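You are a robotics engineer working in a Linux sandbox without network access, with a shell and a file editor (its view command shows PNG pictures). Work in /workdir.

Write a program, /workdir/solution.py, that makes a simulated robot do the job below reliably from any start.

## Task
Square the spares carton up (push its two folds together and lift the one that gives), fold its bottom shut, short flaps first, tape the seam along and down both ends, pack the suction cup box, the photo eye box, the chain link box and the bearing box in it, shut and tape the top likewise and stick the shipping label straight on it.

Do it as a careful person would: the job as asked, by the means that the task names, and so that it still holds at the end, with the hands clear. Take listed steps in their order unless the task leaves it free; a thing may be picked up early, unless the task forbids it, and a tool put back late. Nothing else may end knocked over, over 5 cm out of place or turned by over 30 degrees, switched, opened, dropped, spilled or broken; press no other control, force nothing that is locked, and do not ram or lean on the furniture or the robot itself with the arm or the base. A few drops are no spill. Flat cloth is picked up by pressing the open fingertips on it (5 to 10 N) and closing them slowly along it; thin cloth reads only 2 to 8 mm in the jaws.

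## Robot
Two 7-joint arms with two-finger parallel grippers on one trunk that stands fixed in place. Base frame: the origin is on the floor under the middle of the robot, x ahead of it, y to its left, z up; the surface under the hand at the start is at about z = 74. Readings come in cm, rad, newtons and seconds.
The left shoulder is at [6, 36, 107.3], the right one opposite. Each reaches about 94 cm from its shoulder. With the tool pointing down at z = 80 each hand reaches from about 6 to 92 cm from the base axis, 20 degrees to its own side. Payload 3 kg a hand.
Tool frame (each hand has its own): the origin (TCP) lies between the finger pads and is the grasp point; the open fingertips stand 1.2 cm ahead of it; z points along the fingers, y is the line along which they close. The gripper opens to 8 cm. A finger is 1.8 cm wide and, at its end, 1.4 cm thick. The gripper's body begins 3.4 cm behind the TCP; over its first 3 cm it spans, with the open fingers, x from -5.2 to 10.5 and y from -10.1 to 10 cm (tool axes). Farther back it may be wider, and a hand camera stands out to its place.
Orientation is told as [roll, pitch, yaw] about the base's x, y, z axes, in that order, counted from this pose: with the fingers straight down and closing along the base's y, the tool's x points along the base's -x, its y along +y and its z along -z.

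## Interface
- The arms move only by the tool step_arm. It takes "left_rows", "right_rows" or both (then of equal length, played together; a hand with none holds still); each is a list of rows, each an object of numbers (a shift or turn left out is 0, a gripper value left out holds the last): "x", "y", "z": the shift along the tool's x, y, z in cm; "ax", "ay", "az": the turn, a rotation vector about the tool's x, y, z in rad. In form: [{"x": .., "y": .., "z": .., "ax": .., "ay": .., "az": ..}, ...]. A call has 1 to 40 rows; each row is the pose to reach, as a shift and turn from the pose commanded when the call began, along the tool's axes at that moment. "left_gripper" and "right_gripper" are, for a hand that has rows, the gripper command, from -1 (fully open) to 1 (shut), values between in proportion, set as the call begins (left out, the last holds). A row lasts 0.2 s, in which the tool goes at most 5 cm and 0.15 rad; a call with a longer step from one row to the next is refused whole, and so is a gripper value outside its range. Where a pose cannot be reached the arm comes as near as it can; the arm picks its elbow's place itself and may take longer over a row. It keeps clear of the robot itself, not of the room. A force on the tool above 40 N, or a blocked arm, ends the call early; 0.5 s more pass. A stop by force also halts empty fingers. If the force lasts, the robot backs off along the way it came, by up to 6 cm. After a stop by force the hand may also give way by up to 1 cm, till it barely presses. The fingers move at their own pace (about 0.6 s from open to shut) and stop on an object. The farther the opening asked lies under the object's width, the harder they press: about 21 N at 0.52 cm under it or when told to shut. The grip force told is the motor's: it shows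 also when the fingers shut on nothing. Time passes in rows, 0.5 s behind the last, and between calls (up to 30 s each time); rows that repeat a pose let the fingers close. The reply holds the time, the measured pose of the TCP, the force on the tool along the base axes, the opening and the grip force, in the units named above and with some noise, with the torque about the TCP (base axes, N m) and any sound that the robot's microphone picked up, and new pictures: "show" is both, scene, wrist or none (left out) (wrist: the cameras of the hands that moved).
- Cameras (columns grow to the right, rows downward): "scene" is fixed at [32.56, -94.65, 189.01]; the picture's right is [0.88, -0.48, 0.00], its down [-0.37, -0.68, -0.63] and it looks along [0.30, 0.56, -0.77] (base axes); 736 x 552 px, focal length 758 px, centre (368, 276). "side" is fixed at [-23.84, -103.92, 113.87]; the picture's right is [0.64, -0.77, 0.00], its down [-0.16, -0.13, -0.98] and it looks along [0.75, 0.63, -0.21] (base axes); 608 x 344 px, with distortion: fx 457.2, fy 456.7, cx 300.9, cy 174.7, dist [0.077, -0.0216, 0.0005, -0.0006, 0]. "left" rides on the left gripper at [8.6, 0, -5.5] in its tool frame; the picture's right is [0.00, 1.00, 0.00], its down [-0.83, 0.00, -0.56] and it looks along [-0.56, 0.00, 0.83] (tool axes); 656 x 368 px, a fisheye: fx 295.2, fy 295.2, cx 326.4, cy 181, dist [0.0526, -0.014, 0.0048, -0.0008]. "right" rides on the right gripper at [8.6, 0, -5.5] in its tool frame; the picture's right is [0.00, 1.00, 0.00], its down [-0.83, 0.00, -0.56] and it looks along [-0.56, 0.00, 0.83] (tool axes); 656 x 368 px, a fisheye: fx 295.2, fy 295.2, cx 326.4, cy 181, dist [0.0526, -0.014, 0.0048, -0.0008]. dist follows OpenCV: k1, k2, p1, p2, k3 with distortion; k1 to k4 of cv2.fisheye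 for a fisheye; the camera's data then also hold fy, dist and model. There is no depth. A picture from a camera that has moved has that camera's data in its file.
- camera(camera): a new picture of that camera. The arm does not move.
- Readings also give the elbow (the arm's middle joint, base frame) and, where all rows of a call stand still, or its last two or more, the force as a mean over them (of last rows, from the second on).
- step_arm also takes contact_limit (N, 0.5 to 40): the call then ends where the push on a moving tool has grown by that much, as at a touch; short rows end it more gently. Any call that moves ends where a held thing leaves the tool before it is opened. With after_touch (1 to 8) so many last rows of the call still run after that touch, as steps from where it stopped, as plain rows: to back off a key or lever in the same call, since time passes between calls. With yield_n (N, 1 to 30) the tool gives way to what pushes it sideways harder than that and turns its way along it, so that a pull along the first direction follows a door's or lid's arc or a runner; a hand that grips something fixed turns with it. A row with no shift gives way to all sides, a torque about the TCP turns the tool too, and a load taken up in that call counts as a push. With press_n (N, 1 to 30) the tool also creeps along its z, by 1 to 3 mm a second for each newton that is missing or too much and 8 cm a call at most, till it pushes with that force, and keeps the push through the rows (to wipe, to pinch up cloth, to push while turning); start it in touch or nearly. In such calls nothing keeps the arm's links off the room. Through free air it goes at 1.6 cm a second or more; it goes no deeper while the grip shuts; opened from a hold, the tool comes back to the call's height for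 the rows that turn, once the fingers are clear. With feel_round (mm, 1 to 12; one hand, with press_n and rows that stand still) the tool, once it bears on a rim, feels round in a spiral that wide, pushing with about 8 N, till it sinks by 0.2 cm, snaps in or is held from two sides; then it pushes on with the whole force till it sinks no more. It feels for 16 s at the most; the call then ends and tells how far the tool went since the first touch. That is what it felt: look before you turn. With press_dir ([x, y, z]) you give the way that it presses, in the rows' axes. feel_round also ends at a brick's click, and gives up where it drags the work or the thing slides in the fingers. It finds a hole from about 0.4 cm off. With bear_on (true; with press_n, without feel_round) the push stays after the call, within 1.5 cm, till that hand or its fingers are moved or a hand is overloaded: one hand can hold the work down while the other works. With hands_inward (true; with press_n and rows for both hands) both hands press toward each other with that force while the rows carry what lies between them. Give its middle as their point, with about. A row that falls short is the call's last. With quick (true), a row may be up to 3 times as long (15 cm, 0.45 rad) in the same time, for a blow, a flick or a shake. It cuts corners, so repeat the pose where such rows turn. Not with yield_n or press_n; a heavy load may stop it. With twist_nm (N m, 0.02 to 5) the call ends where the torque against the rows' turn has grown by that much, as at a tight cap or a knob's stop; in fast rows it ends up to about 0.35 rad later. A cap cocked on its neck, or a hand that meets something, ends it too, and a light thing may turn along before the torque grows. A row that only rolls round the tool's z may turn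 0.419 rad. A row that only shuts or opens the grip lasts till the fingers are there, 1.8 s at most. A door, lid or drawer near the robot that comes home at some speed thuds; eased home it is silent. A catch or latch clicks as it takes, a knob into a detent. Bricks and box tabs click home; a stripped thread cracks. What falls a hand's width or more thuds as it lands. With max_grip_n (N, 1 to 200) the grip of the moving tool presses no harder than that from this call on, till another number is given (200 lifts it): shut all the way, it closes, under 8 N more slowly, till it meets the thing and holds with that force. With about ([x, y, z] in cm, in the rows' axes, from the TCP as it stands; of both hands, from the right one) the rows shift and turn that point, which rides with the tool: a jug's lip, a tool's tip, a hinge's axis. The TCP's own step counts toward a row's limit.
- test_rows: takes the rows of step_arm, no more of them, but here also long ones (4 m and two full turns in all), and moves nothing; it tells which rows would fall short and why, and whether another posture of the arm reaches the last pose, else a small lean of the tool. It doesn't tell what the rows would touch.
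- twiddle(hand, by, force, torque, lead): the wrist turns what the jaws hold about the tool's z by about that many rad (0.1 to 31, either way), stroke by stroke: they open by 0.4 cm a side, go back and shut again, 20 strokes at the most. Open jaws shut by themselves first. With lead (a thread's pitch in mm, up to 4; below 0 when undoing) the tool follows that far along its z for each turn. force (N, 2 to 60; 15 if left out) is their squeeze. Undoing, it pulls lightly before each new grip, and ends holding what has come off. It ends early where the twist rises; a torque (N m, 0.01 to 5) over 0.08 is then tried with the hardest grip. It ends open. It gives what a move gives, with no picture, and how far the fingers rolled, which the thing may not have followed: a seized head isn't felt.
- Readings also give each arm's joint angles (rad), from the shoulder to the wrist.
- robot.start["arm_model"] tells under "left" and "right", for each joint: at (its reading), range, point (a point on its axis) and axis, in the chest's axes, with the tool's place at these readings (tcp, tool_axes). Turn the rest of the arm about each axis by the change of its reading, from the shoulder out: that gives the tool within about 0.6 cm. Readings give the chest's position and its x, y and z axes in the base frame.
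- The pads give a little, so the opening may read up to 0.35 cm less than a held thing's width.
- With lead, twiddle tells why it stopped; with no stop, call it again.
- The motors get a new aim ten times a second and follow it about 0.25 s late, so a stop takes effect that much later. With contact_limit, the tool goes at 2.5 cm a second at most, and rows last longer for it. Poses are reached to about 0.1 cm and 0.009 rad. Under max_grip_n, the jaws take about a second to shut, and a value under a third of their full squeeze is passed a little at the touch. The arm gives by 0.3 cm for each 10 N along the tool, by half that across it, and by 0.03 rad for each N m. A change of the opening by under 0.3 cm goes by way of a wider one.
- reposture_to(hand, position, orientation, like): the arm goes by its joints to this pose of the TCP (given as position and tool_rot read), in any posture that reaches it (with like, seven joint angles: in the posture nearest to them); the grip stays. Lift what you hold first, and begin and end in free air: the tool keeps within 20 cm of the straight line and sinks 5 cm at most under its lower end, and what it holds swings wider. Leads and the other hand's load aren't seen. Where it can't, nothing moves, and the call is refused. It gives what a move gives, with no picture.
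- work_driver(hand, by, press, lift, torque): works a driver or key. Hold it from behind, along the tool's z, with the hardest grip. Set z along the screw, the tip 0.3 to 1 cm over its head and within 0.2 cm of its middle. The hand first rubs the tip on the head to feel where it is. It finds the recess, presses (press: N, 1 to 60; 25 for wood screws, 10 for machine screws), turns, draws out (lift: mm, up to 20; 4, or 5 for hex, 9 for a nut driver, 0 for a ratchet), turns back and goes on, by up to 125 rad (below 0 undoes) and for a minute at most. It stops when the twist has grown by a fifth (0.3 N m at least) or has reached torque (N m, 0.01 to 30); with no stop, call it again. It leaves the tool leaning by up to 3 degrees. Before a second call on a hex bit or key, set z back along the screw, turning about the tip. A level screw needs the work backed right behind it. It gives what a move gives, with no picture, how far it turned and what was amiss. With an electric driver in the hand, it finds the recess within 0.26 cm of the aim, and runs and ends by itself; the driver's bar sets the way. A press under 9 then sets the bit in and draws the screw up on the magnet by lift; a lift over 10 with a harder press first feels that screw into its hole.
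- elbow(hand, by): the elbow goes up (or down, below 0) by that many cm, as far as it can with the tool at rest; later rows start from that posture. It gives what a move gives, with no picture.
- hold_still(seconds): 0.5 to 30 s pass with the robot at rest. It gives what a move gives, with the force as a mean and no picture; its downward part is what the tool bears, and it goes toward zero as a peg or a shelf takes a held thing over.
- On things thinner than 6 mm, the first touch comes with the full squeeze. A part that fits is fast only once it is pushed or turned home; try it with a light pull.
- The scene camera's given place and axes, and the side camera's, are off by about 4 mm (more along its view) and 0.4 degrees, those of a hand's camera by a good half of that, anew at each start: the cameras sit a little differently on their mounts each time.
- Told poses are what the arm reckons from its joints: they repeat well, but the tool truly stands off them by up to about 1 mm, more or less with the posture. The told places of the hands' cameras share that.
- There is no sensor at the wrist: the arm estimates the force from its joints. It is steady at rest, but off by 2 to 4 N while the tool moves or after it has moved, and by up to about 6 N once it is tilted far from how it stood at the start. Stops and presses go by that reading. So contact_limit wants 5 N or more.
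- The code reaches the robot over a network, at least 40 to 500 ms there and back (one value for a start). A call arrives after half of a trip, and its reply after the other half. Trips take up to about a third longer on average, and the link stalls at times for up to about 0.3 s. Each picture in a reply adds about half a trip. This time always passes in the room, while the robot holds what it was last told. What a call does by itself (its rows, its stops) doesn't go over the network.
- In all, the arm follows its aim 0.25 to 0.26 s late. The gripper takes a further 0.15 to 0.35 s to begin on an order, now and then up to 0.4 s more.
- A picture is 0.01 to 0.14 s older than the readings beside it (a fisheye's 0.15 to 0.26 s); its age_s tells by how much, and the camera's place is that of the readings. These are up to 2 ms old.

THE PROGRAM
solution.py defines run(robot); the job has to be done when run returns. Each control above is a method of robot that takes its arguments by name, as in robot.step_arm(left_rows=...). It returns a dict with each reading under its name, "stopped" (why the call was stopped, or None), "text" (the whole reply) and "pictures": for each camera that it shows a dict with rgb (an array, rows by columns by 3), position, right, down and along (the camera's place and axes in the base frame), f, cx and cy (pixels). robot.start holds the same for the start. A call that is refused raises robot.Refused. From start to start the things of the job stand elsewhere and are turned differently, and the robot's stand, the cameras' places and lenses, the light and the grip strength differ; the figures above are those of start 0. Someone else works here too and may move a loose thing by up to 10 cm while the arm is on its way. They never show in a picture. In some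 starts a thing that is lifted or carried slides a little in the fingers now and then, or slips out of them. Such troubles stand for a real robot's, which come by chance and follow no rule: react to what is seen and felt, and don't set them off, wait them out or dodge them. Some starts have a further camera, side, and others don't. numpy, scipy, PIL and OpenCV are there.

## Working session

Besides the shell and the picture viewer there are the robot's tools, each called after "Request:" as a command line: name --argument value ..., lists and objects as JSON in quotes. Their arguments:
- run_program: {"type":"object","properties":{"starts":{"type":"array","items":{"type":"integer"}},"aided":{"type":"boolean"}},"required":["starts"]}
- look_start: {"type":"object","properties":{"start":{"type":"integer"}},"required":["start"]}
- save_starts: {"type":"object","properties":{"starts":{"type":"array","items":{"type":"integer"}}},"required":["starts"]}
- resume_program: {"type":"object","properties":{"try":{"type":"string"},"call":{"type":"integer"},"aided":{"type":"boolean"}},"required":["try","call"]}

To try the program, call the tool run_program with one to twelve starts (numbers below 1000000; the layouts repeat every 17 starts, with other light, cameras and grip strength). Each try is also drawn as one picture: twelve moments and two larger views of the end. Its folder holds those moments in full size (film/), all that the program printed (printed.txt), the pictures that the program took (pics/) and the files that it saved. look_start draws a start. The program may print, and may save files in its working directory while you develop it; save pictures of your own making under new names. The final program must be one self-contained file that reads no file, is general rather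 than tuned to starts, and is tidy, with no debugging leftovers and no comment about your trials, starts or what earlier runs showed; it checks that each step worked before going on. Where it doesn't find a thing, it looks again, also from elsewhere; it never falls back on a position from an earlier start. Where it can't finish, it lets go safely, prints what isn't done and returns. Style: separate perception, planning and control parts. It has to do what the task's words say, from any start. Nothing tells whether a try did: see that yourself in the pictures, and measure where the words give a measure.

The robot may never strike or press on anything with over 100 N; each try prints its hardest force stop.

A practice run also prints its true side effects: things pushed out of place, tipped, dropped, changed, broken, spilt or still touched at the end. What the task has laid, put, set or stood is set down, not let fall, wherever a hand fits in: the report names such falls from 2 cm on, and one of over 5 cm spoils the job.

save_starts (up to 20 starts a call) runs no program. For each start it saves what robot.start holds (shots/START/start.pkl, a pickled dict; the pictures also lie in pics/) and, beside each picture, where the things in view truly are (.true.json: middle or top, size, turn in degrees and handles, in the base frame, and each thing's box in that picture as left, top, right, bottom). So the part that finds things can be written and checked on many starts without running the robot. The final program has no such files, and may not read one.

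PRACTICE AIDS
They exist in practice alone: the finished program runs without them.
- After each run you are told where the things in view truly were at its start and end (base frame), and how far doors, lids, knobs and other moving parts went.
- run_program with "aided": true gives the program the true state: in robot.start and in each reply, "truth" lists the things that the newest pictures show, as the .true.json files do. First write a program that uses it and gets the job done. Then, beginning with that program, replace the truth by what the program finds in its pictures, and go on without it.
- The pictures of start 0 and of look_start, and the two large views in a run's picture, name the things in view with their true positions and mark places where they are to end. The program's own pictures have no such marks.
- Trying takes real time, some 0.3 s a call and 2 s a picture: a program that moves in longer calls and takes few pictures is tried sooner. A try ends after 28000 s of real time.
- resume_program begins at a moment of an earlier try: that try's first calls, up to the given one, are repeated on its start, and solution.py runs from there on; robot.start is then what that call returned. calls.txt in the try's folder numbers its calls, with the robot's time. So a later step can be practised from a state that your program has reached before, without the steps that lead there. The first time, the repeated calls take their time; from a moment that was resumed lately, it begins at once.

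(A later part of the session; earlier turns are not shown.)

```bash
cd /workdir; cat src/7_places.py
```

```text
# ============================================= planning: where the work is done

def keyframes(routine):
    """Every few waypoints of a routine."""
    return [waypoint for step in routine for waypoint in step.waypoints[:-1:4] + step.waypoints[-1:]]


def path_of(hand, routine):
    return [waypoint.poses()[hand] for waypoint in keyframes(routine) if hand in waypoint.poses()]


def room_taken(waypoint):
    hands = [placed(hand_balls(WIDE_OPEN), pose) for pose in waypoint.poses().values()]
    return np.vstack(hands + ([balls_of(waypoint.load.blocks())] if waypoint.load is not None else []))


def choose_spot(world, wish, work, ahead=(-6, 2), aside=(-8, 8), turns=(0,), overhang=False):
    """The spot nearest to the wish where the work has reach, room and the bench under it; else the best one."""
    fixtures = world.things(without=[world.carton, *world.boxes.values()])

    def margins(spot):
        yield 0.0 if overhang else (spot.pose.p[0] - world.front - 7) / 2
        waypoints = keyframes(work(spot))
        for waypoint in waypoints[::-1]:
            yield min(4 * (reach(hand, pose) - 0.35) for hand, pose in waypoint.poses().items())
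            yield clearance(room_taken(waypoint), fixtures) - 1.5

    changes = itertools.product(np.arange(ahead[0], ahead[1] + 1, 1), np.arange(aside[0], aside[1] + 1, 2), turns)
    best, best_margin = None, -np.inf
    for change in sorted(changes, key=lambda change: norm(np.multiply(change, (1, 1, 0.3)))):
        spot, worst = wish.moved(*change), 0.0
        for margin in margins(spot):
            worst = min(worst, margin)
            if worst <= best_margin:
                break
        else:
            best, best_margin = spot, worst
        if best_margin > -0.1:
            break
    return best


FLARED = (0.0, 0.0, -76.0, 0.0)
FOLDED = (48.0, 85.0, 48.0, 85.0)


class Layout:
    """Where the carton stands for each part of the job, and the room that the job needs just over the bench."""

    def __init__(self, world):
        self.world, self.room = world, np.empty((0, 4))
        self.opening = self.reserve(Carton.lying(world.front + 5, -27.5, 0), opening, ahead=(0, 0), overhang=True)
        self.drag_turn = max((1.0, 0.5), key=self.room_to_drag)
        self.add(dragging(world.carton, self.opening, self.drag_turn))
        opened = Carton.lying(*self.opening.pose.p[:2], 0, skew=26)
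        self.standing = self.reserve(Carton.on_flaps(66, -18, 20, skew=26), lambda spot: standing_up(opened, spot))
        self.folding = self.reserve(Carton.on_flaps(65, -14, 58), lambda spot: (
            carrying_by_flaps(self.standing, spot, overbend=137) + folding_short_flaps(spot) + folding_long_flaps(spot)))
        self.taping = self.reserve(Carton.on_flaps(66, -16, 30), lambda spot: (
            carrying_by_ends(self.folding, spot) + holding_shut(replace(spot, flaps=FOLDED))))
        self.turned = self.reserve(Carton.on_bottom(66, -15, 5), lambda spot: turning_over(replace(self.taping, flaps=SHUT), spot))
        self.packing = self.reserve(Carton.on_bottom(65, -7, 57, flaps=FLARED), self.work_at_packing, turns=(-10, 0, 10))
        self.sealing = Carton.on_bottom(*self.taping.pose.p[:2], self.taping.pose.yaw)
        self.add(carrying_by_ends(replace(self.packing, flaps=FOLDED), self.sealing))

    def work_at_packing(self, spot):
        upright = replace(spot, flaps=OPEN)
        reaching_in = [stroke(*(Waypoint(left=spot.pose @ at(slot.hand_at, 0, z, hanging(180, slot.lean))) for z in (0, 18)))
                       for slot in SLOTS.values()]
        return carrying_by_flaps(self.turned, upright) + flaring(upright) + reaching_in + folding_long_flaps(spot)

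    def room_to_drag(self, turn_by):
        fixtures = self.world.things(without=[self.world.carton, *self.world.boxes.values()])
        way = dragging(self.world.carton, self.opening, turn_by)[3].waypoints
        return min(clearance(balls_of(waypoint.load.blocks()), fixtures) for waypoint in way)

    def reserve(self, wish, work, **freedom):
        spot = choose_spot(self.world, wish, work, **freedom)
        self.add(work(spot))
        return spot

    def add(self, routine):
        balls = np.vstack([room_taken(waypoint) for waypoint in keyframes(routine)])
        self.room = np.vstack([self.room, balls[balls[:, 2] - balls[:, 3] < BENCH_Z + 6]])


class Slot(NamedTuple):
    """The boxes go into the carton as two stacks between the short flaps, where the floor is even."""
    side: int           # 1 at the back wall, -1 at the front wall
    length: float       # room across the seam
    hand_at: float      # place of the TCP across the seam
    lean: float


SLOTS = {SUCTION_CUPS: Slot(1, 9.2, -0.1, 10), PHOTO_EYE: Slot(1, 9.2, 0.3, 6),
         CHAIN_LINKS: Slot(-1, 5.3, -4.3, 23), BEARINGS: Slot(-1, 5.3, -4.3, 14)}
FLOOR = -LONG_CREASE + BOARD
WIDEST_GRASP = 7.2
FAR_LIMIT = 90.0        # what stands behind the things of the job is not known


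def sides_of(box):
    """Turns of the hand about a box, with the box's length and width as the hand then has it."""
    length, width = box.size[:2]
    turns = ((0, length, width), (180, length, width), (90, width, length), (270, width, length))
    return [turn for turn in turns if turn[2] <= WIDEST_GRASP]


def packing_grasps(box, slot):
    for turn, length, width in sides_of(box):
        if length <= slot.length:
            middle = slot.side * (HALF_WIDTH - length / 2)
            offset = np.clip(middle - slot.hand_at, 1.1 - length / 2, length / 2 - 1.1)
            yield LEFT, at(0, 0, box.size[2] / 2 - 0.1, rz(turn)) @ at(offset, 0, 0, hanging(0, slot.lean)), width


def shifting_grasps(box):
    for depth, lean, hand, (turn, length, width) in itertools.product((0.8, 0.1), (0, 20, -20, 45), HANDS, sides_of(box)):
        for offset in (0, 1.4 - length / 2, length / 2 - 1.4):
            yield hand, at(0, 0, box.size[2] / 2 - depth, rz(turn)) @ at(offset, 0, 0, hanging(0, lean)), width


def palm_is_free(poses, box, obstacles):
    """Whether the hand's body clears the bench, the box, the other things and whatever stands behind them."""
    x, _, z, radius = (palm := np.vstack([placed(PALM, pose) for pose in poses])).T
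    return ((x + radius - (z - BENCH_Z) / 4).max() < max(FAR_LIMIT, box.pose.p[0] + 2) and (z - radius).min() > BENCH_Z + 0.8
            and clearance(palm, obstacles + box.blocks()) >= 0.9)


def usable_grasps(box, options, obstacles):
    """Those that are in reach and free, with how much room they leave, in the order of the options."""
    for hand, tool, width in options:
        pose = box.pose @ tool
        poses = [pose, pose.raised(3), pose @ at(z=-7), pose.raised(8), pose @ at(z=-12)]
        if palm_is_free(poses, box, obstacles):
            room, gap = max((min(clearance(placed(hand_balls(gap), pose), obstacles), (gap - width) / 2), gap)
                            for gap in np.minimum(width + np.array([1.0, 1.6, 2.6]), WIDE_OPEN))
            if room >= 0.4 and min(reach(hand, pose), reach(hand, pose.raised(12))) >= 0.3:
                yield room, Grasp(hand, tool, width, gap)


def packing_grasp(world, carton, spare, box):
    """The roomiest grasp with which the left hand can take a box to the carton, or None."""
    gone = [world.boxes.get(other) for other in SPARES[:SPARES.index(spare) + 1]]
    obstacles = world.things(without=[world.carton, *gone]) + carton.blocks()
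    options = [option for option in packing_grasps(box, SLOTS[spare])
               if -172 < wrapped(azimuth_of(box.pose @ option[1]) - carton.pose.yaw - 180) < 20]
    return max(usable_grasps(box, options, obstacles), key=lambda found: round(found[0], 1), default=(0, None))[1]


def azimuth_of(tool):
    return np.degrees(np.arctan2(tool.R[1, 0], tool.R[0, 0]))


def well_placed(world, layout, spare, box, to_spare=0.0):
    """Whether a box is out of the way and can be packed from where it lies."""
    return (clearance(layout.room, box.blocks()) >= 1.0 + to_spare
            and packing_grasp(world, layout.packing, spare, replace(box, pose=box.pose.moved(to_spare, -to_spare))) is not None
            and packing_grasp(world, layout.packing, spare, box) is not None)


def is_free(world, spare, place, room):
    balls = balls_of(place.blocks())
    return (balls[:, 0].min() > world.front + 1 and balls[:, 1].max() < world.left - 1
            and clearance(balls, world.things(without=[world.boxes[spare]])) >= room)


def free_places(world, spare, y_range):
    """Places for a box, the most out of the way first."""
    box = world.boxes[spare]
    turns = [turn for turn in wrapped(np.arange(0, 360, 90) - box.pose.yaw) if abs(turn) < 120]
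    grid = itertools.product(np.arange(world.front + 4, 84, 1.5), np.arange(*y_range, 1.5), turns)
    for x, y, turn in sorted(grid, key=lambda spot: abs(spot[2]) / 90 - 0.3 * spot[0] - spot[1]):
        place = Box(at(x, y, box.pose.p[2], rz(turn) @ box.pose.R), box.size)
        if is_free(world, spare, place, 2.0):
            yield place


def shifting_plan(world, layout, spare):
    """A grasp and a better place for a box, or None. What only the right hand reaches is first brought near."""
    box = world.boxes[spare]
    obstacles = world.things(without=[box])
    grasps = [grasp for _, grasp in sorted(usable_grasps(box, shifting_grasps(box), obstacles),
                                           key=lambda found: -min(found[0], 0.8))]
    settled = [other for other in world.boxes if other != spare and well_placed(world, layout, other, world.boxes[other])]

    def good(place):
        after = replace(world, boxes={**world.boxes, spare: place})
        return well_placed(after, layout, spare, place, 1.0) and all(well_placed(after, layout, other, after.boxes[other])
                                                                     for other in settled)

    def near(place):
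        return any(usable_grasps(place, packing_grasps(place, SLOTS[spare]), obstacles))

    by_left = [grasp for grasp in grasps if grasp.hand == LEFT]
    places = filter(good, free_places(world, spare, (4, 32))) if by_left else filter(near, free_places(world, spare, (-10, 10)))
    for place in places if grasps else ():
        for grasp in (by_left or grasps)[:12]:
            tools = [box.pose.toward(place.pose, share).raised(8) @ grasp.tool for share in np.linspace(0, 1, 7)]
            if any(usable_grasps(place, [grasp[:3]], obstacles)) and best_posture(grasp.hand, tools)[1] > 0.1:
                return grasp, place
    return None


def sliding_plan(world, spare):
    """A routine that draws a box to where it can be grasped; None if there is none, or no need."""
    box = world.boxes[spare]
    obstacles = world.things(without=[box])
    room = min(0.8, clearance(balls_of(box.blocks()), obstacles) - 0.2)

    def graspable(place):
        return any(found[0] > 0.75 for found in usable_grasps(place, shifting_grasps(box), obstacles))

    def tools():
        leans = ((0, 0), (20, 0), (0, 15), (0, -15), (20, 15), (20, -15), (35, 0), (48, 0))
        for (outward, sideways), hand, azimuth in itertools.product(leans, HANDS, range(90, 450, 30)):
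            x, y, _ = box.pose.p - MIRROR[hand] @ SHOULDER
            yield hand, rz(np.degrees(np.arctan2(y, x))) @ ry(-outward) @ rx(sideways) @ hanging(azimuth)

    for distance, heading in () if graspable(box) else itertools.product((5, 8, 11, 14), (180, 150, 210, 120, 240, 90, 270, 45)):
        way = [replace(box, pose=box.pose.moved(*distance * share * rz(heading)[:2, 0])) for share in shares(distance / 2)]
        if all(is_free(world, spare, place, room) for place in way) and graspable(way[-2]):
            for hand, axes in tools():
                routine = sliding_box(hand, axes, box, way[-1])
                path = path_of(hand, routine)
                if palm_is_free(path, box, obstacles) and best_posture(hand, path)[1] > 0.2:
                    return routine
    return None


def carrying_height(world, spare, grasp, place):
    """The lowest level at which a box passes over everything on its way."""
    box = world.boxes[spare]
    for height in BENCH_Z + np.array([2.5, 5.5, 9.5, 20.0]):
        way = setting_box(box, grasp, [place], height)[0].waypoints
        if clearance(np.vstack([room_taken(waypoint) for waypoint in way]), world.things(without=[box])) > 1.5:
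            break
    return height


def descent_into(carton, packed, box, grasp, slot):
    """Places of a box on its way down into the carton: off the wall, at the wall, and as low as the hand goes."""
    axes = hanging(180, slot.lean) @ grasp.tool.R.T
    half = np.abs(axes) @ box.size / 2
    bounds = [(other.pose.p, np.abs(other.pose.R) @ other.size / 2) for other in packed]
    walls = replace(carton, pose=at()).blocks()
    for side in (slot.side, -slot.side):
        across = side * (HALF_WIDTH - 0.1 - half[0])
        under = [middle[2] + size[2] for middle, size in bounds
                 if (np.abs(middle[:2] - (across, 0)) < size[:2] + half[:2] - 0.2).all()]
        rest = max([FLOOR] + under) + half[2]
        clear = [z for z in rest + np.arange(0.15, 4.0, 0.1)
                 if clearance(placed(PALM, at(across, 0, z, axes) @ grasp.tool), walls[:2] + walls[6:8]) > 0.15]
        if clear and rest + half[2] < SHORT_CREASE:
            over = max([clear[0]] + [middle[2] + size[2] + half[2] + 0.5 for middle, size in bounds])
            return [Box(carton.pose @ at(x, 0, z, axes), box.size)
                    for x, z in ((across - 0.8 * side, over), (across, over), (across, clear[0]))]
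    raise Trouble("no room is left in the carton")


# ====================================================== planning: ways of the arms

REST = {LEFT: at(48, 42, 114, hanging(150)), RIGHT: at(54, -56, 110, hanging(200))}
BACKDROP = Block(at(FAR_LIMIT + 22, 0, BENCH_Z + 20), (20, 100, 20))


def viewpoint(target, azimuth, distance, slant):
    """The tool whose camera sees the target above its fingers, from that side and slant."""
    axes = hanging(azimuth, 24 - slant)
    eye = target + distance * (rz(azimuth) @ ry(slant) @ UP)
    return Pose(eye - axes @ CAMERA.p, axes)


def reachable_view(hand, target, azimuth, distance, slant, obstacles):
    for turn, farther in itertools.product((0, 25, -25, 50, -50, 90, -90), (0, 10, 20)):
        for pose in (viewpoint(target, azimuth + turn, distance + farther, slant + more) for more in (0, 15)):
            if reach(hand, pose) > 0.35 and clearance(placed(hand_balls(WIDE_OPEN), pose), obstacles + [BACKDROP]) > 3:
                return pose
    return None


def distance_between(balls, others):
    return (norm(balls[:, None, :3] - others[:, :3]) - balls[:, 3:] - others[:, 3]).min()


def in_the_way(balls, routine):
    wrists = [[*pose.to_base((0, 0, -12)), 14] for waypoint in keyframes(routine) for pose in waypoint.poses().values()]
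    return distance_between(balls, np.array(wrists)) < 6


def arm_balls(hand, joints, carried):
    tool, links = forward(hand, joints)
    return np.vstack([links, placed(carried, tool)])


def joint_ways(hand, start, goal, carried, obstacles, other_arm):
    """Lists of postures by which an arm gets to the goal without touching anything, the shortest first."""
    def room(joints):
        balls = arm_balls(hand, joints, carried)
        return np.array([clearance(balls, [block]) for block in obstacles + [BACKDROP]] + [distance_between(balls, other_arm)])

    needed = np.minimum(2.5, np.minimum(room(start), room(goal)) - 0.3)

    def free(first, second):
        steps = shares(np.abs(second - first).max() / 0.05)
        return all((room(mix(first, second, share)) >= needed).all() for share in np.r_[steps[3::7], steps])

    def lifted(joints, up):
        tool = forward(hand, joints)[0]
        nearer = unit((MIRROR[hand] @ SHOULDER - tool.p) * (1, 1, 0)) * up / 3
        found = nearest_posture(hand, Pose(tool.p + up * UP + nearer, tool.R), joints)
        return joints if found is None else found

    middle, rest = mix(start, goal, 0.5), best_posture(hand, [REST[hand]])[0]
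    scatter = np.random.default_rng(0).normal(0, 0.45, (40, 7))
    detours = [[], [lifted(middle, 10)], [lifted(middle, 20)], [lifted(start, 12), lifted(goal, 12)],
               [lifted(start, 20), lifted(middle, 25), lifted(goal, 20)], [rest], [lifted(start, 15), rest, lifted(goal, 15)],
               *([via] for via in np.clip(lifted(middle, 15) + scatter, JOINT_MIN + 0.2, JOINT_MAX - 0.2))]
    for vias in detours:
        way = [start, *vias, goal]
        if all(free(first, second) for first, second in zip(way, way[1:])):
            yield way


# ================================================ planning: what to do next

def is_at(carton, spot, within=3.0):
    return norm((carton.pose.p - spot.pose.p)[:2]) < within and abs(wrapped(carton.pose.yaw - spot.pose.yaw)) < 2.5 * within


def to_draw_near(carton, layout):
    """The next routine for the carton as it is, and the carton as it should then be; None when that is done."""
    if is_at(carton, layout.opening, 3.0 if carton.skew < 18 else 5.0):
        return None
    return dragging(carton, layout.opening, layout.drag_turn), layout.opening


def to_square(carton, layout):
    if carton.lies:
        if move := to_draw_near(carton, layout):
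            return move
        if carton.skew < 18:
            return opening(carton), Carton.lying(*carton.pose.p[:2] + (0, 1.2), carton.pose.yaw, 26)
        spot = replace(layout.standing, skew=carton.skew)
        return standing_up(carton, spot), spot
    if abs(carton.skew - 90) > 6:
        return carrying_by_flaps(carton, layout.folding, 137 if carton.skew < 90 else 70), layout.folding
    return None


def to_shut(carton, folding, taping):
    back, left, front, right = carton.flaps
    if min(back, front) < 25:
        if max(carton.flaps) < 25 and not is_at(carton, folding):
            return carrying_by_flaps(carton, folding), folding
        if min(left, right) < 56:
            return folding_short_flaps(carton), replace(carton, flaps=(back, 68.0, front, 68.0))
        return folding_long_flaps(carton), replace(carton, flaps=FOLDED)
    if not is_at(carton, taping, 2.0):
        return carrying_by_ends(carton, taping), replace(taping, flaps=carton.flaps)
    return None


def to_receive(carton, layout):
    if carton.flaps == SHUT:
        if not is_at(carton, layout.taping, 4.0):
            return carrying_by_ends(carton, layout.taping), replace(layout.taping, flaps=SHUT)
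        return turning_over(carton, layout.turned), layout.turned
    if not is_at(carton, layout.packing, 2.0):
        return carrying_by_flaps(carton, layout.packing, splay=20), replace(layout.packing, flaps=carton.flaps)
    if carton.flaps[FRONT_FLAP] > -68:
        return flaring(carton), carton.with_flap(FRONT_FLAP, FLARED[FRONT_FLAP])
    return None


def label_hand(label):
    return max(HANDS, key=lambda hand: min(0.4, *(reach(hand, pose) for pose in path_of(hand, taking_label(hand, label)))))
```

```bash
cd /workdir; cat src/8_control.py src/9_job.py
```

```text
# ===================================================================== control

class Arms:
    """Moves the arms, and keeps track of the poses that they were last told."""

    ROW_TIME, ROW_TURN, MOST_ROWS = 0.2, 7.0, 40
    GIVE = np.array([0.015, 0.015, 0.03])   # cm for each newton, along the tool's axes

    def __init__(self, robot):
        self.robot = robot
        self.readings = robot.hold_still(seconds=0.5)
        self.aims = {hand: self.pose(hand) for hand in HANDS}
        self.mountings = {hand: at() for hand in HANDS}     # of the cameras, from their told places
        self.loads = dict.fromkeys(HANDS)                   # balls in the tool's frame
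        self.sounds = ""

    def pose(self, hand):
        turn = Rotation.from_euler("xyz", self.readings[f"{hand}_tool_rot"]).as_matrix()
        return Pose(np.array(self.readings[f"{hand}_position"], float), turn @ hanging(180))

    def joints(self, hand):
        return np.array(self.readings[f"{hand}_joint angles"])

    def gap(self, hand):
        return self.readings[f"{hand}_finger_gap"]

    def force(self, hand):
        return np.array(self.readings.get(f"{hand}_mean force", self.readings[f"{hand}_force"]))

    def carried(self, hand):
        balls = hand_balls(self.gap(hand))
        return balls if self.loads[hand] is None else np.vstack([balls, self.loads[hand]])

    def balls(self, hand):
        return np.vstack([forward(hand, self.joints(hand))[1], placed(self.carried(hand), self.pose(hand))])

    def pictures(self, hands):
        self.readings = self.robot.hold_still(seconds=0.5)
        return [Picture(self.robot.camera(camera=hand)["pictures"][hand], hand, self.mountings[hand],
                        np.vstack([self.balls(OTHER[hand]), placed(hand_balls(self.gap(hand)), self.pose(hand))]))
                for hand in hands]

    def play(self, step):
        """Plays a stroke; raises Trouble where it is cut short."""
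        paths = {hand: [self.aims[hand]] for hand in step.waypoints[0].poses()}
        for waypoint in step.waypoints:
            legs = {hand: (paths[hand][-1], goal) for hand, goal in waypoint.poses().items()}
            rows = max(max(start.distance(goal) / (step.speed * self.ROW_TIME), start.angle(goal) / self.ROW_TURN)
                       for start, goal in legs.values())
            for hand, (start, goal) in legs.items():
                paths[hand] += [start.toward(goal, share) for share in shares(rows)]
        paths = {hand: path[1:] + path[-1:] * round(step.dwell / self.ROW_TIME) for hand, path in paths.items()}
        for first in range(0, max(map(len, paths.values())), self.MOST_ROWS):
            self.send({hand: path[first:first + self.MOST_ROWS] for hand, path in paths.items()}, step)
        for hand, path in paths.items():
            if step.holds is not None and not max(step.holds - 0.5, step.holds / 2) <= self.gap(hand) <= step.holds + 0.4:
                raise Trouble(f"the {hand} hand does not hold what it should")
            if step.press is not None and self.pose(hand).distance(path[-1]) > 1.8:
                raise Trouble(f"the {hand} hand did not meet what it was to press on")

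    def send(self, paths, step):
        orders = {} if step.limit is None else {"contact_limit": step.limit}
        for hand, path in paths.items():
            aim = self.aims[hand]
            pressed = np.zeros(3) if step.press is None else unit(step.press) @ aim.R
            rows = [np.r_[pose.p - pressed * (pose.p @ pressed), Rotation.from_matrix(pose.R).as_rotvec()]
                    for pose in (aim.inverse() @ pose for pose in path)]
            orders[f"{hand}_rows"] = [dict(zip(("x", "y", "z", "ax", "ay", "az"), row.tolist())) for row in rows]
            if step.gap is not None:
                orders[f"{hand}_gripper"] = float(1 - 2 * step.gap / WIDE_OPEN)
            if step.press is not None:
                orders.update(press_n=float(norm(step.press)), press_dir=pressed.tolist())
        self.readings = self.robot.step_arm(**orders)
        self.sounds += str(self.readings.get("heard", ""))
        stopped = self.readings["stopped"] or next((key for key in self.readings if "out of reach" in key), None)
        for hand, path in paths.items():
            self.aims[hand] = self.likely_aim(hand, path[-1]) if stopped or step.press is not None else path[-1]
        if stopped:
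            raise Trouble(stopped)

    def likely_aim(self, hand, asked):
        """After a stop or a press, the robot aims where it stands but for what it gives under the push."""
        pose = self.pose(hand)
        return Pose(pose.to_base(-self.GIVE * (self.force(hand) @ pose.R)), asked.R if pose.angle(asked) < 1.5 else pose.R)

    def feel(self, waypoints, direction, push):
        """Goes through the right hand's waypoints till it is pushed that hard; gives the number of the last one."""
        for number, waypoint in enumerate(waypoints):
            self.play(stroke(waypoint, speed=3, dwell=0.4))
            if number < 2:
                free = self.force(RIGHT)
            elif (self.force(RIGHT) - free) @ direction >= push:
                return number
        raise Trouble("nothing is felt where the carton should be")

    def travel(self, hand, pose, posture, obstacles):
        """Takes an arm by its joints to a pose; tells whether it found a way."""
        if self.aims[hand].distance(pose) < 3 and np.abs(self.joints(hand) - posture).max() < 0.35:
            self.play(stroke(Waypoint(**{hand: pose})))
            return True
        for refusals in range(3):
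            ways = joint_ways(hand, self.joints(hand), posture, self.carried(hand), obstacles, self.balls(OTHER[hand]))
            way = next(itertools.islice(ways, refusals, None), None)
            if way is None:
                return False
            stops = [mix(first, second, share) for first, second in zip(way, way[1:])
                     for share in shares(np.abs(second - first).max() / 0.9)]
            try:
                for joints in stops[:-1]:
                    self.reposture(hand, forward(hand, joints)[0], joints)
                self.reposture(hand, pose, posture)
                return True
            except self.robot.Refused:
                continue
        return False

    def reposture(self, hand, pose, joints):
        turn = Rotation.from_matrix(pose.R @ hanging(180)).as_euler("xyz")
        self.readings = self.robot.reposture_to(hand=hand, position=pose.p.tolist(), orientation=turn.tolist(),
                                                like=joints.tolist())
        self.aims[hand] = self.likely_aim(hand, pose) if self.readings["stopped"] else pose
        if self.readings["stopped"]:
            raise Trouble(self.readings["stopped"])

    def lower_elbow(self, hand, by):
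        self.readings = self.robot.elbow(hand=hand, by=-by)


# ===================================================================== the job

TRIES = 4
SURVEY = {LEFT: [((72, 12), 180), ((70, 8), 235), ((70, 8), 100)],          # places on the bench, and from which side
          RIGHT: [((78, -56), 180), ((72, -30), 180), ((72, -30), 270), ((72, -30), 110)]}
TAPING_POSTURE = np.array([-1.1, 1.5, 1.5, 1.35, -0.5, 0.9, -3.4])          # elbow out: one sweep does the whole seam


class Job:
    def __init__(self, robot):
        self.arms = Arms(robot)
        self.world = self.layout = None

    def steps(self):
        return [("finding the things", self.survey),
                ("clearing room for the carton", self.clear_room),
                ("squaring the carton up", lambda: self.work(lambda carton: to_square(carton, self.layout))),
                ("folding the bottom", lambda: self.work(lambda carton: to_shut(carton, self.layout.folding, self.layout.taping))),
                ("taping the bottom", self.tape),
                ("turning the carton over", lambda: self.work(lambda carton: to_receive(carton, self.layout))),
                *((f"packing the {spare.name}", lambda spare=spare: self.pack(spare)) for spare in SPARES),
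                ("folding the top", lambda: self.work(lambda carton: to_shut(carton, self.layout.packing, self.layout.sealing))),
                ("taping the top", self.tape),
                ("sticking the label on", self.stick_label)]

    # ------------------------------------------------------------------ moving

    def obstacles(self):
        return self.world.obstacles() if self.world else [Block(at(100, 0, BENCH_Z), (50, 100, 12))]

    def go(self, paths, postures=None):
        """Takes hands to the starts of their paths, in postures that suit them."""
        goals = {hand: (path[0], best_posture(hand, path)[0] if postures is None else postures[hand])
                 for hand, path in paths.items()}
        if any(posture is None for _, posture in goals.values()):
            raise Trouble("the work is out of reach")
        for making_way in (None, None, *HANDS):
            if making_way is not None and OTHER[making_way] in goals:
                self.arms.travel(making_way, REST[making_way], best_posture(making_way, [REST[making_way]])[0], self.obstacles())
            waiting = [hand for hand in goals if self.arms.aims[hand] is not goals[hand][0]]
            if all([self.arms.travel(hand, *goals[hand], self.obstacles()) for hand in sorted(waiting, key=lambda hand: hand == making_way)]):
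                return
        raise Trouble("there is no free way for the arms")

    def rest(self, *hands):
        self.go({hand: [REST[hand]] for hand in hands})

    def go_to_start(self, routine):
        hands = routine[0].waypoints[0].poses()
        idle = [hand for hand in HANDS if hand not in hands and self.arms.loads[hand] is None]
        if idle and in_the_way(self.arms.balls(idle[0]), routine):
            self.rest(*idle)
        self.go({hand: path_of(hand, routine) for hand in hands})
        self.arms.play(routine[0])

    def perform(self, routine):
        for step in routine:
            self.arms.play(step)

    def close_in(self, plan, look):
        """Goes to the start of a routine and looks from there, till the thing is where it was planned for."""
        routine = plan()
        for _ in range(TRIES):
            self.go_to_start(routine)
            look(self.arms.pictures(routine[0].waypoints[0].poses()))
            routine = plan()
            if all(self.arms.aims[hand].distance(pose) < 2 and self.arms.aims[hand].angle(pose) < 10
                   for hand, pose in routine[0].waypoints[0].poses().items()):
                return routine
        raise Trouble("the thing does not stay in its place")

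    def let_go(self):
        """Opens the hands a little and lifts them off the work."""
        for hand in HANDS:
            self.arms.loads[hand] = None
            with suppress(Trouble):
                self.arms.play(stroke(Waypoint(**{hand: self.arms.aims[hand]}), gap=min(WIDE_OPEN, self.arms.gap(hand) + 1.5), dwell=0.6))
        for hand in HANDS:
            aim = self.arms.aims[hand]
            with suppress(Trouble):
                self.arms.play(stroke(Waypoint(**{hand: (aim @ at(z=-3)).raised(np.clip(104 - aim.p[2], 0, 20))})))

    # ----------------------------------------------------------------- looking

    def view(self, target, azimuths, distance=42, slant=30):
        """Pictures of a point, by hand from these sides."""
        poses = {hand: reachable_view(hand, target, azimuth, distance, slant, self.obstacles()) for hand, azimuth in azimuths.items()}
        poses = {hand: [pose] for hand, pose in poses.items() if pose is not None}
        self.go(poses)
        return self.arms.pictures(poses)

    def view_bench(self, count=None):
        pictures = []
        for hand, views in SURVEY.items():
            for place, azimuth in views[:count]:
                pictures += self.view(np.r_[place, BENCH_Z], {hand: azimuth}, 48, 20)
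            self.rest(hand)
        return pictures

    def search(self, find, pictures=()):
        """What `find` sees in these pictures or, failing that, from other places."""
        found = find(pictures) if pictures else None
        for count in (2, None):
            if found is None:
                found = find(self.view_bench(count))
        if found is None:
            raise Trouble("a thing is not to be seen")
        return found

    def survey(self):
        pictures = self.view_bench()
        self.arms.mountings = calibrate(pictures)
        self.world = self.search(find_world, pictures)
        self.layout = Layout(self.world)

    def look_at_carton(self, *guesses):
        guess = guesses[0]
        pictures = self.view(guess.pose.p, {LEFT: guess.pose.yaw + 115, RIGHT: guess.pose.yaw - 115}, slant=35)
        self.world.carton = self.search(lambda pictures: find_carton(pictures, guesses), pictures)
        return pictures

    def confirm_carton(self, pictures):
        seen = track_carton(pictures, self.world.carton)
        if seen is None:
            self.look_at_carton(self.world.carton)
        else:
            self.world.carton = seen

    def look_at_box(self, spare, pictures=()):
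        self.world.boxes[spare] = self.search(lambda pictures: find_box(pictures, spare), pictures)

    def look_at_gun(self, pictures=()):
        self.world.gun = self.search(find_gun, pictures)

    def look_at_label(self, pictures=()):
        self.world.label = self.search(find_label, pictures)

    # ------------------------------------------------------------------ carton

    def work(self, next_move):
        """Does what the carton needs next and looks at it again, till it needs nothing more."""
        def plan():
            move = next_move(self.world.carton)
            if move is None:
                raise Trouble("the carton has changed")
            return move[0]

        for _ in range(2 * TRIES + 1):
            if next_move(self.world.carton) is None:
                return
            result = self.world.carton
            try:
                routine = self.close_in(plan, self.confirm_carton)
                result = next_move(self.world.carton)[1]
                self.perform(routine)
            except Trouble as trouble:
                self.note(trouble)
                self.let_go()
            before, self.world.carton = self.world.carton, result
            self.look_at_carton(result, before)
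        raise Trouble("the carton does not come out as it should")

    # ------------------------------------------------------------------- boxes

    def clear_room(self):
        for _ in range(TRIES * len(SPARES)):
            misplaced = [spare for spare, box in self.world.boxes.items() if not well_placed(self.world, self.layout, spare, box)]
            if not misplaced:
                return
            if not any(self.shift(spare) for spare in sorted(misplaced, key=lambda spare: -self.world.boxes[spare].pose.p[1])):
                break
        raise Trouble("a box cannot be moved out of the way")

    def take(self, spare, grasp, onward):
        """Picks a box up; gives None where it was found to have been moved."""
        planned = self.world.boxes[spare]
        self.go_to_start(taking_box(planned, grasp) + onward)
        self.look_at_box(spare, self.arms.pictures([grasp.hand]))
        box = self.world.boxes[spare] = self.world.boxes[spare].turned_like(planned)
        if box.pose.distance(planned.pose) > 1.2 or box.pose.angle(planned.pose) > 10:
            return None
        self.go_to_start(taking_box(box, grasp) + onward)
        self.perform(taking_box(box, grasp))
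        return box

    def shift(self, spare):
        """Moves a box to a better place; tells whether there was a way to try."""
        plan = shifting_plan(self.world, self.layout, spare)
        if plan is None:
            return False
        grasp, place = plan
        height = carrying_height(self.world, spare, grasp, place)
        try:
            box = self.take(spare, grasp, setting_box(self.world.boxes[spare], grasp, [place], height))
            if box is None:
                return True
            self.perform(setting_box(box, grasp, [replace(place, pose=place.pose.raised(0.15))], height))
            self.arms.play(stroke(grasp.on(place, 12, held=False)))
        except Trouble as trouble:
            self.note(trouble)
            self.let_go()
        self.look_at_box(spare, self.arms.pictures([grasp.hand]))
        return True

    def pack(self, spare):
        for _ in range(2 * TRIES):
            self.work(lambda carton: to_receive(carton, self.layout))
            grasp = packing_grasp(self.world, self.world.carton, spare, self.world.boxes[spare])
            if grasp is None and not self.shift(spare):
                break
            if grasp is not None and self.put_in(spare, grasp):
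                return
        raise Trouble("the box does not get into the carton")

    def put_in(self, spare, grasp):
        world, height = self.world, BENCH_Z + 2 * LID + FLAP + 2

        def setting():
            descent = descent_into(world.carton, world.packed.values(), world.boxes[spare], grasp, SLOTS[spare])
            return setting_box(world.boxes[spare], grasp, descent, height)

        try:
            if self.take(spare, grasp, setting()) is None:
                return False
            self.arms.play(setting()[0])
            pictures = self.arms.pictures([LEFT])
            world.carton = track_carton(pictures, world.carton) or world.carton
            self.perform(setting()[1:])
        except Trouble as trouble:
            self.note(trouble)
            self.let_go()
        pictures = self.view(world.carton.pose.p, {LEFT: world.carton.pose.yaw + 180}, 36, 8)
        self.confirm_carton(pictures)
        inside = find_packed(pictures, world.carton, spare)
        if inside is None:
            self.look_at_box(spare)
            return False
        world.packed[spare] = inside
        del world.boxes[spare]
        return True

    # -------------------------------------------------------------------- tape

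    def tape(self):
        for _ in range(TRIES):
            try:
                self.perform(self.close_in(lambda: taking_gun(self.world.gun), self.look_at_gun))
                self.use_gun()
            except Trouble as trouble:
                self.note(trouble)
                self.let_go()
            pictures = self.look_at_carton(replace(self.world.carton, flaps=SHUT), self.world.carton)
            if is_taped(pictures, self.world.carton):
                self.world.carton = replace(self.world.carton, flaps=SHUT)
                return
        raise Trouble("the tape does not cover the seam and both its ends")

    def use_gun(self):
        world, arms = self.world, self.arms
        home, world.gun, held = world.gun, None, GUN_HELD
        arms.loads[RIGHT] = balls_of(Gun(held.inverse()).blocks())
        ready = roller_at(world.carton, held, -18, 4, -45).right
        self.go({RIGHT: [ready]}, {RIGHT: nearest_posture(RIGHT, ready, TAPING_POSTURE)})
        held = find_held_gun(self.view((ready @ held.inverse()).p, {LEFT: 170}, 38, 60), arms.aims[RIGHT], held)
        self.perform(self.close_in(lambda: holding_shut(world.carton), self.confirm_carton))
        world.carton = replace(world.carton, flaps=SHUT)
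        self.run_tape(world.carton, held)
        routine = returning_gun(home, held)
        self.go_to_start(routine)
        self.perform(routine)
        arms.loads[RIGHT], world.gun = None, home

    def run_tape(self, carton, held):
        """One strip: up the right end, along the seam and down the left end, the left hand holding the carton."""
        arms, (_, along, up) = self.arms, carton.pose.R.T

        def roll(*stations, speed=3.0):
            nonlocal station
            waypoints = []
            for goal in np.array(stations):
                count = max(norm((goal - station)[:2]) / (speed * Arms.ROW_TIME), abs(goal - station)[2] / 4)
                waypoints += [roller_at(carton, held, *mix(station, goal, share)) for share in shares(count)]
                station = goal
            arms.play(stroke(*waypoints, speed=20, holds=2 * Gun.HANDLE.half[1]))

        def press(deepest, count, direction, push):
            nonlocal station
            stations = np.linspace(station, deepest, count)
            station = stations[arms.feel([roller_at(carton, held, *each) for each in stations], direction, push)]
            return station

        station = np.array([-18.0, 4, -45])
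        roll((-13.6, -4.2, -58))
        wall = press((-10.6, -3.8, -58), 13, -along, 4.8)[0]
        roll((wall, 1.1, -58), (wall - 1.3, -0.7, -58), speed=1.5)
        roll((wall - 1.1, 1.6, -30), (-10.2, 2.1, 7))
        top = press((-10.2, 0.3, 7), 13, up, 8)[1]
        roll((-4, top, 7), speed=2)
        arms.play(stroke(on_seam(carton, 5, 25, 10), speed=8))
        self.rest(LEFT)
        arms.lower_elbow(RIGHT, 20)
        roll((10.8, top, 7), (10.8, top + 0.7, 9), (12.9, top + 0.6, 70), (13.4, -0.6, 85))
        self.go({LEFT: [on_seam(carton, 0, 15, up).left for up in (12, 0)]})
        arms.play(stroke(on_seam(carton, 0, 15, -0.7), speed=7))
        wall = press((11.4, -0.6, 85), 14, along, 7)[0]
        roll((wall, -4.7, 85), (wall + 0.6, -4.7, 85), speed=1.5)
        arms.play(stroke(on_seam(carton, 0, 15, 12)))
        self.rest(LEFT)
        roll((17, -4.5, 60), (17, 15, 20), speed=4)

    # ------------------------------------------------------------------- label

    def stick_label(self):
        world, hand = self.world, label_hand(self.world.label)
        self.perform(self.close_in(lambda: taking_label(hand, world.label), self.look_at_label))
        self.arms.play(stroke(*laying_label(hand, world.carton)[0].waypoints))
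        self.view(label_place(world.carton).p, {OTHER[hand]: world.carton.pose.yaw + (-90 if hand == LEFT else 90)}, 40, 25)
        self.arms.pictures([hand])
        self.perform(laying_label(hand, world.carton))
        self.rest(LEFT)
        routine = rubbing_label(label_place(world.carton))
        self.go_to_start(routine)
        self.arms.pictures([RIGHT])
        self.perform(routine)
        self.look_at_carton(world.carton)

    def note(self, trouble):
        print(f"Trying again: {trouble}")


def run(robot):
    job = Job(robot)
    steps = job.steps()
    for number, (_, step) in enumerate(steps):
        try:
            step()
        except (Trouble, robot.Refused) as trouble:
            job.let_go()
            print(f"Stopped: {trouble}. Not done: {', '.join(name for name, _ in steps[number:])}.")
            break
    with suppress(Trouble):
        job.rest(*HANDS)
```

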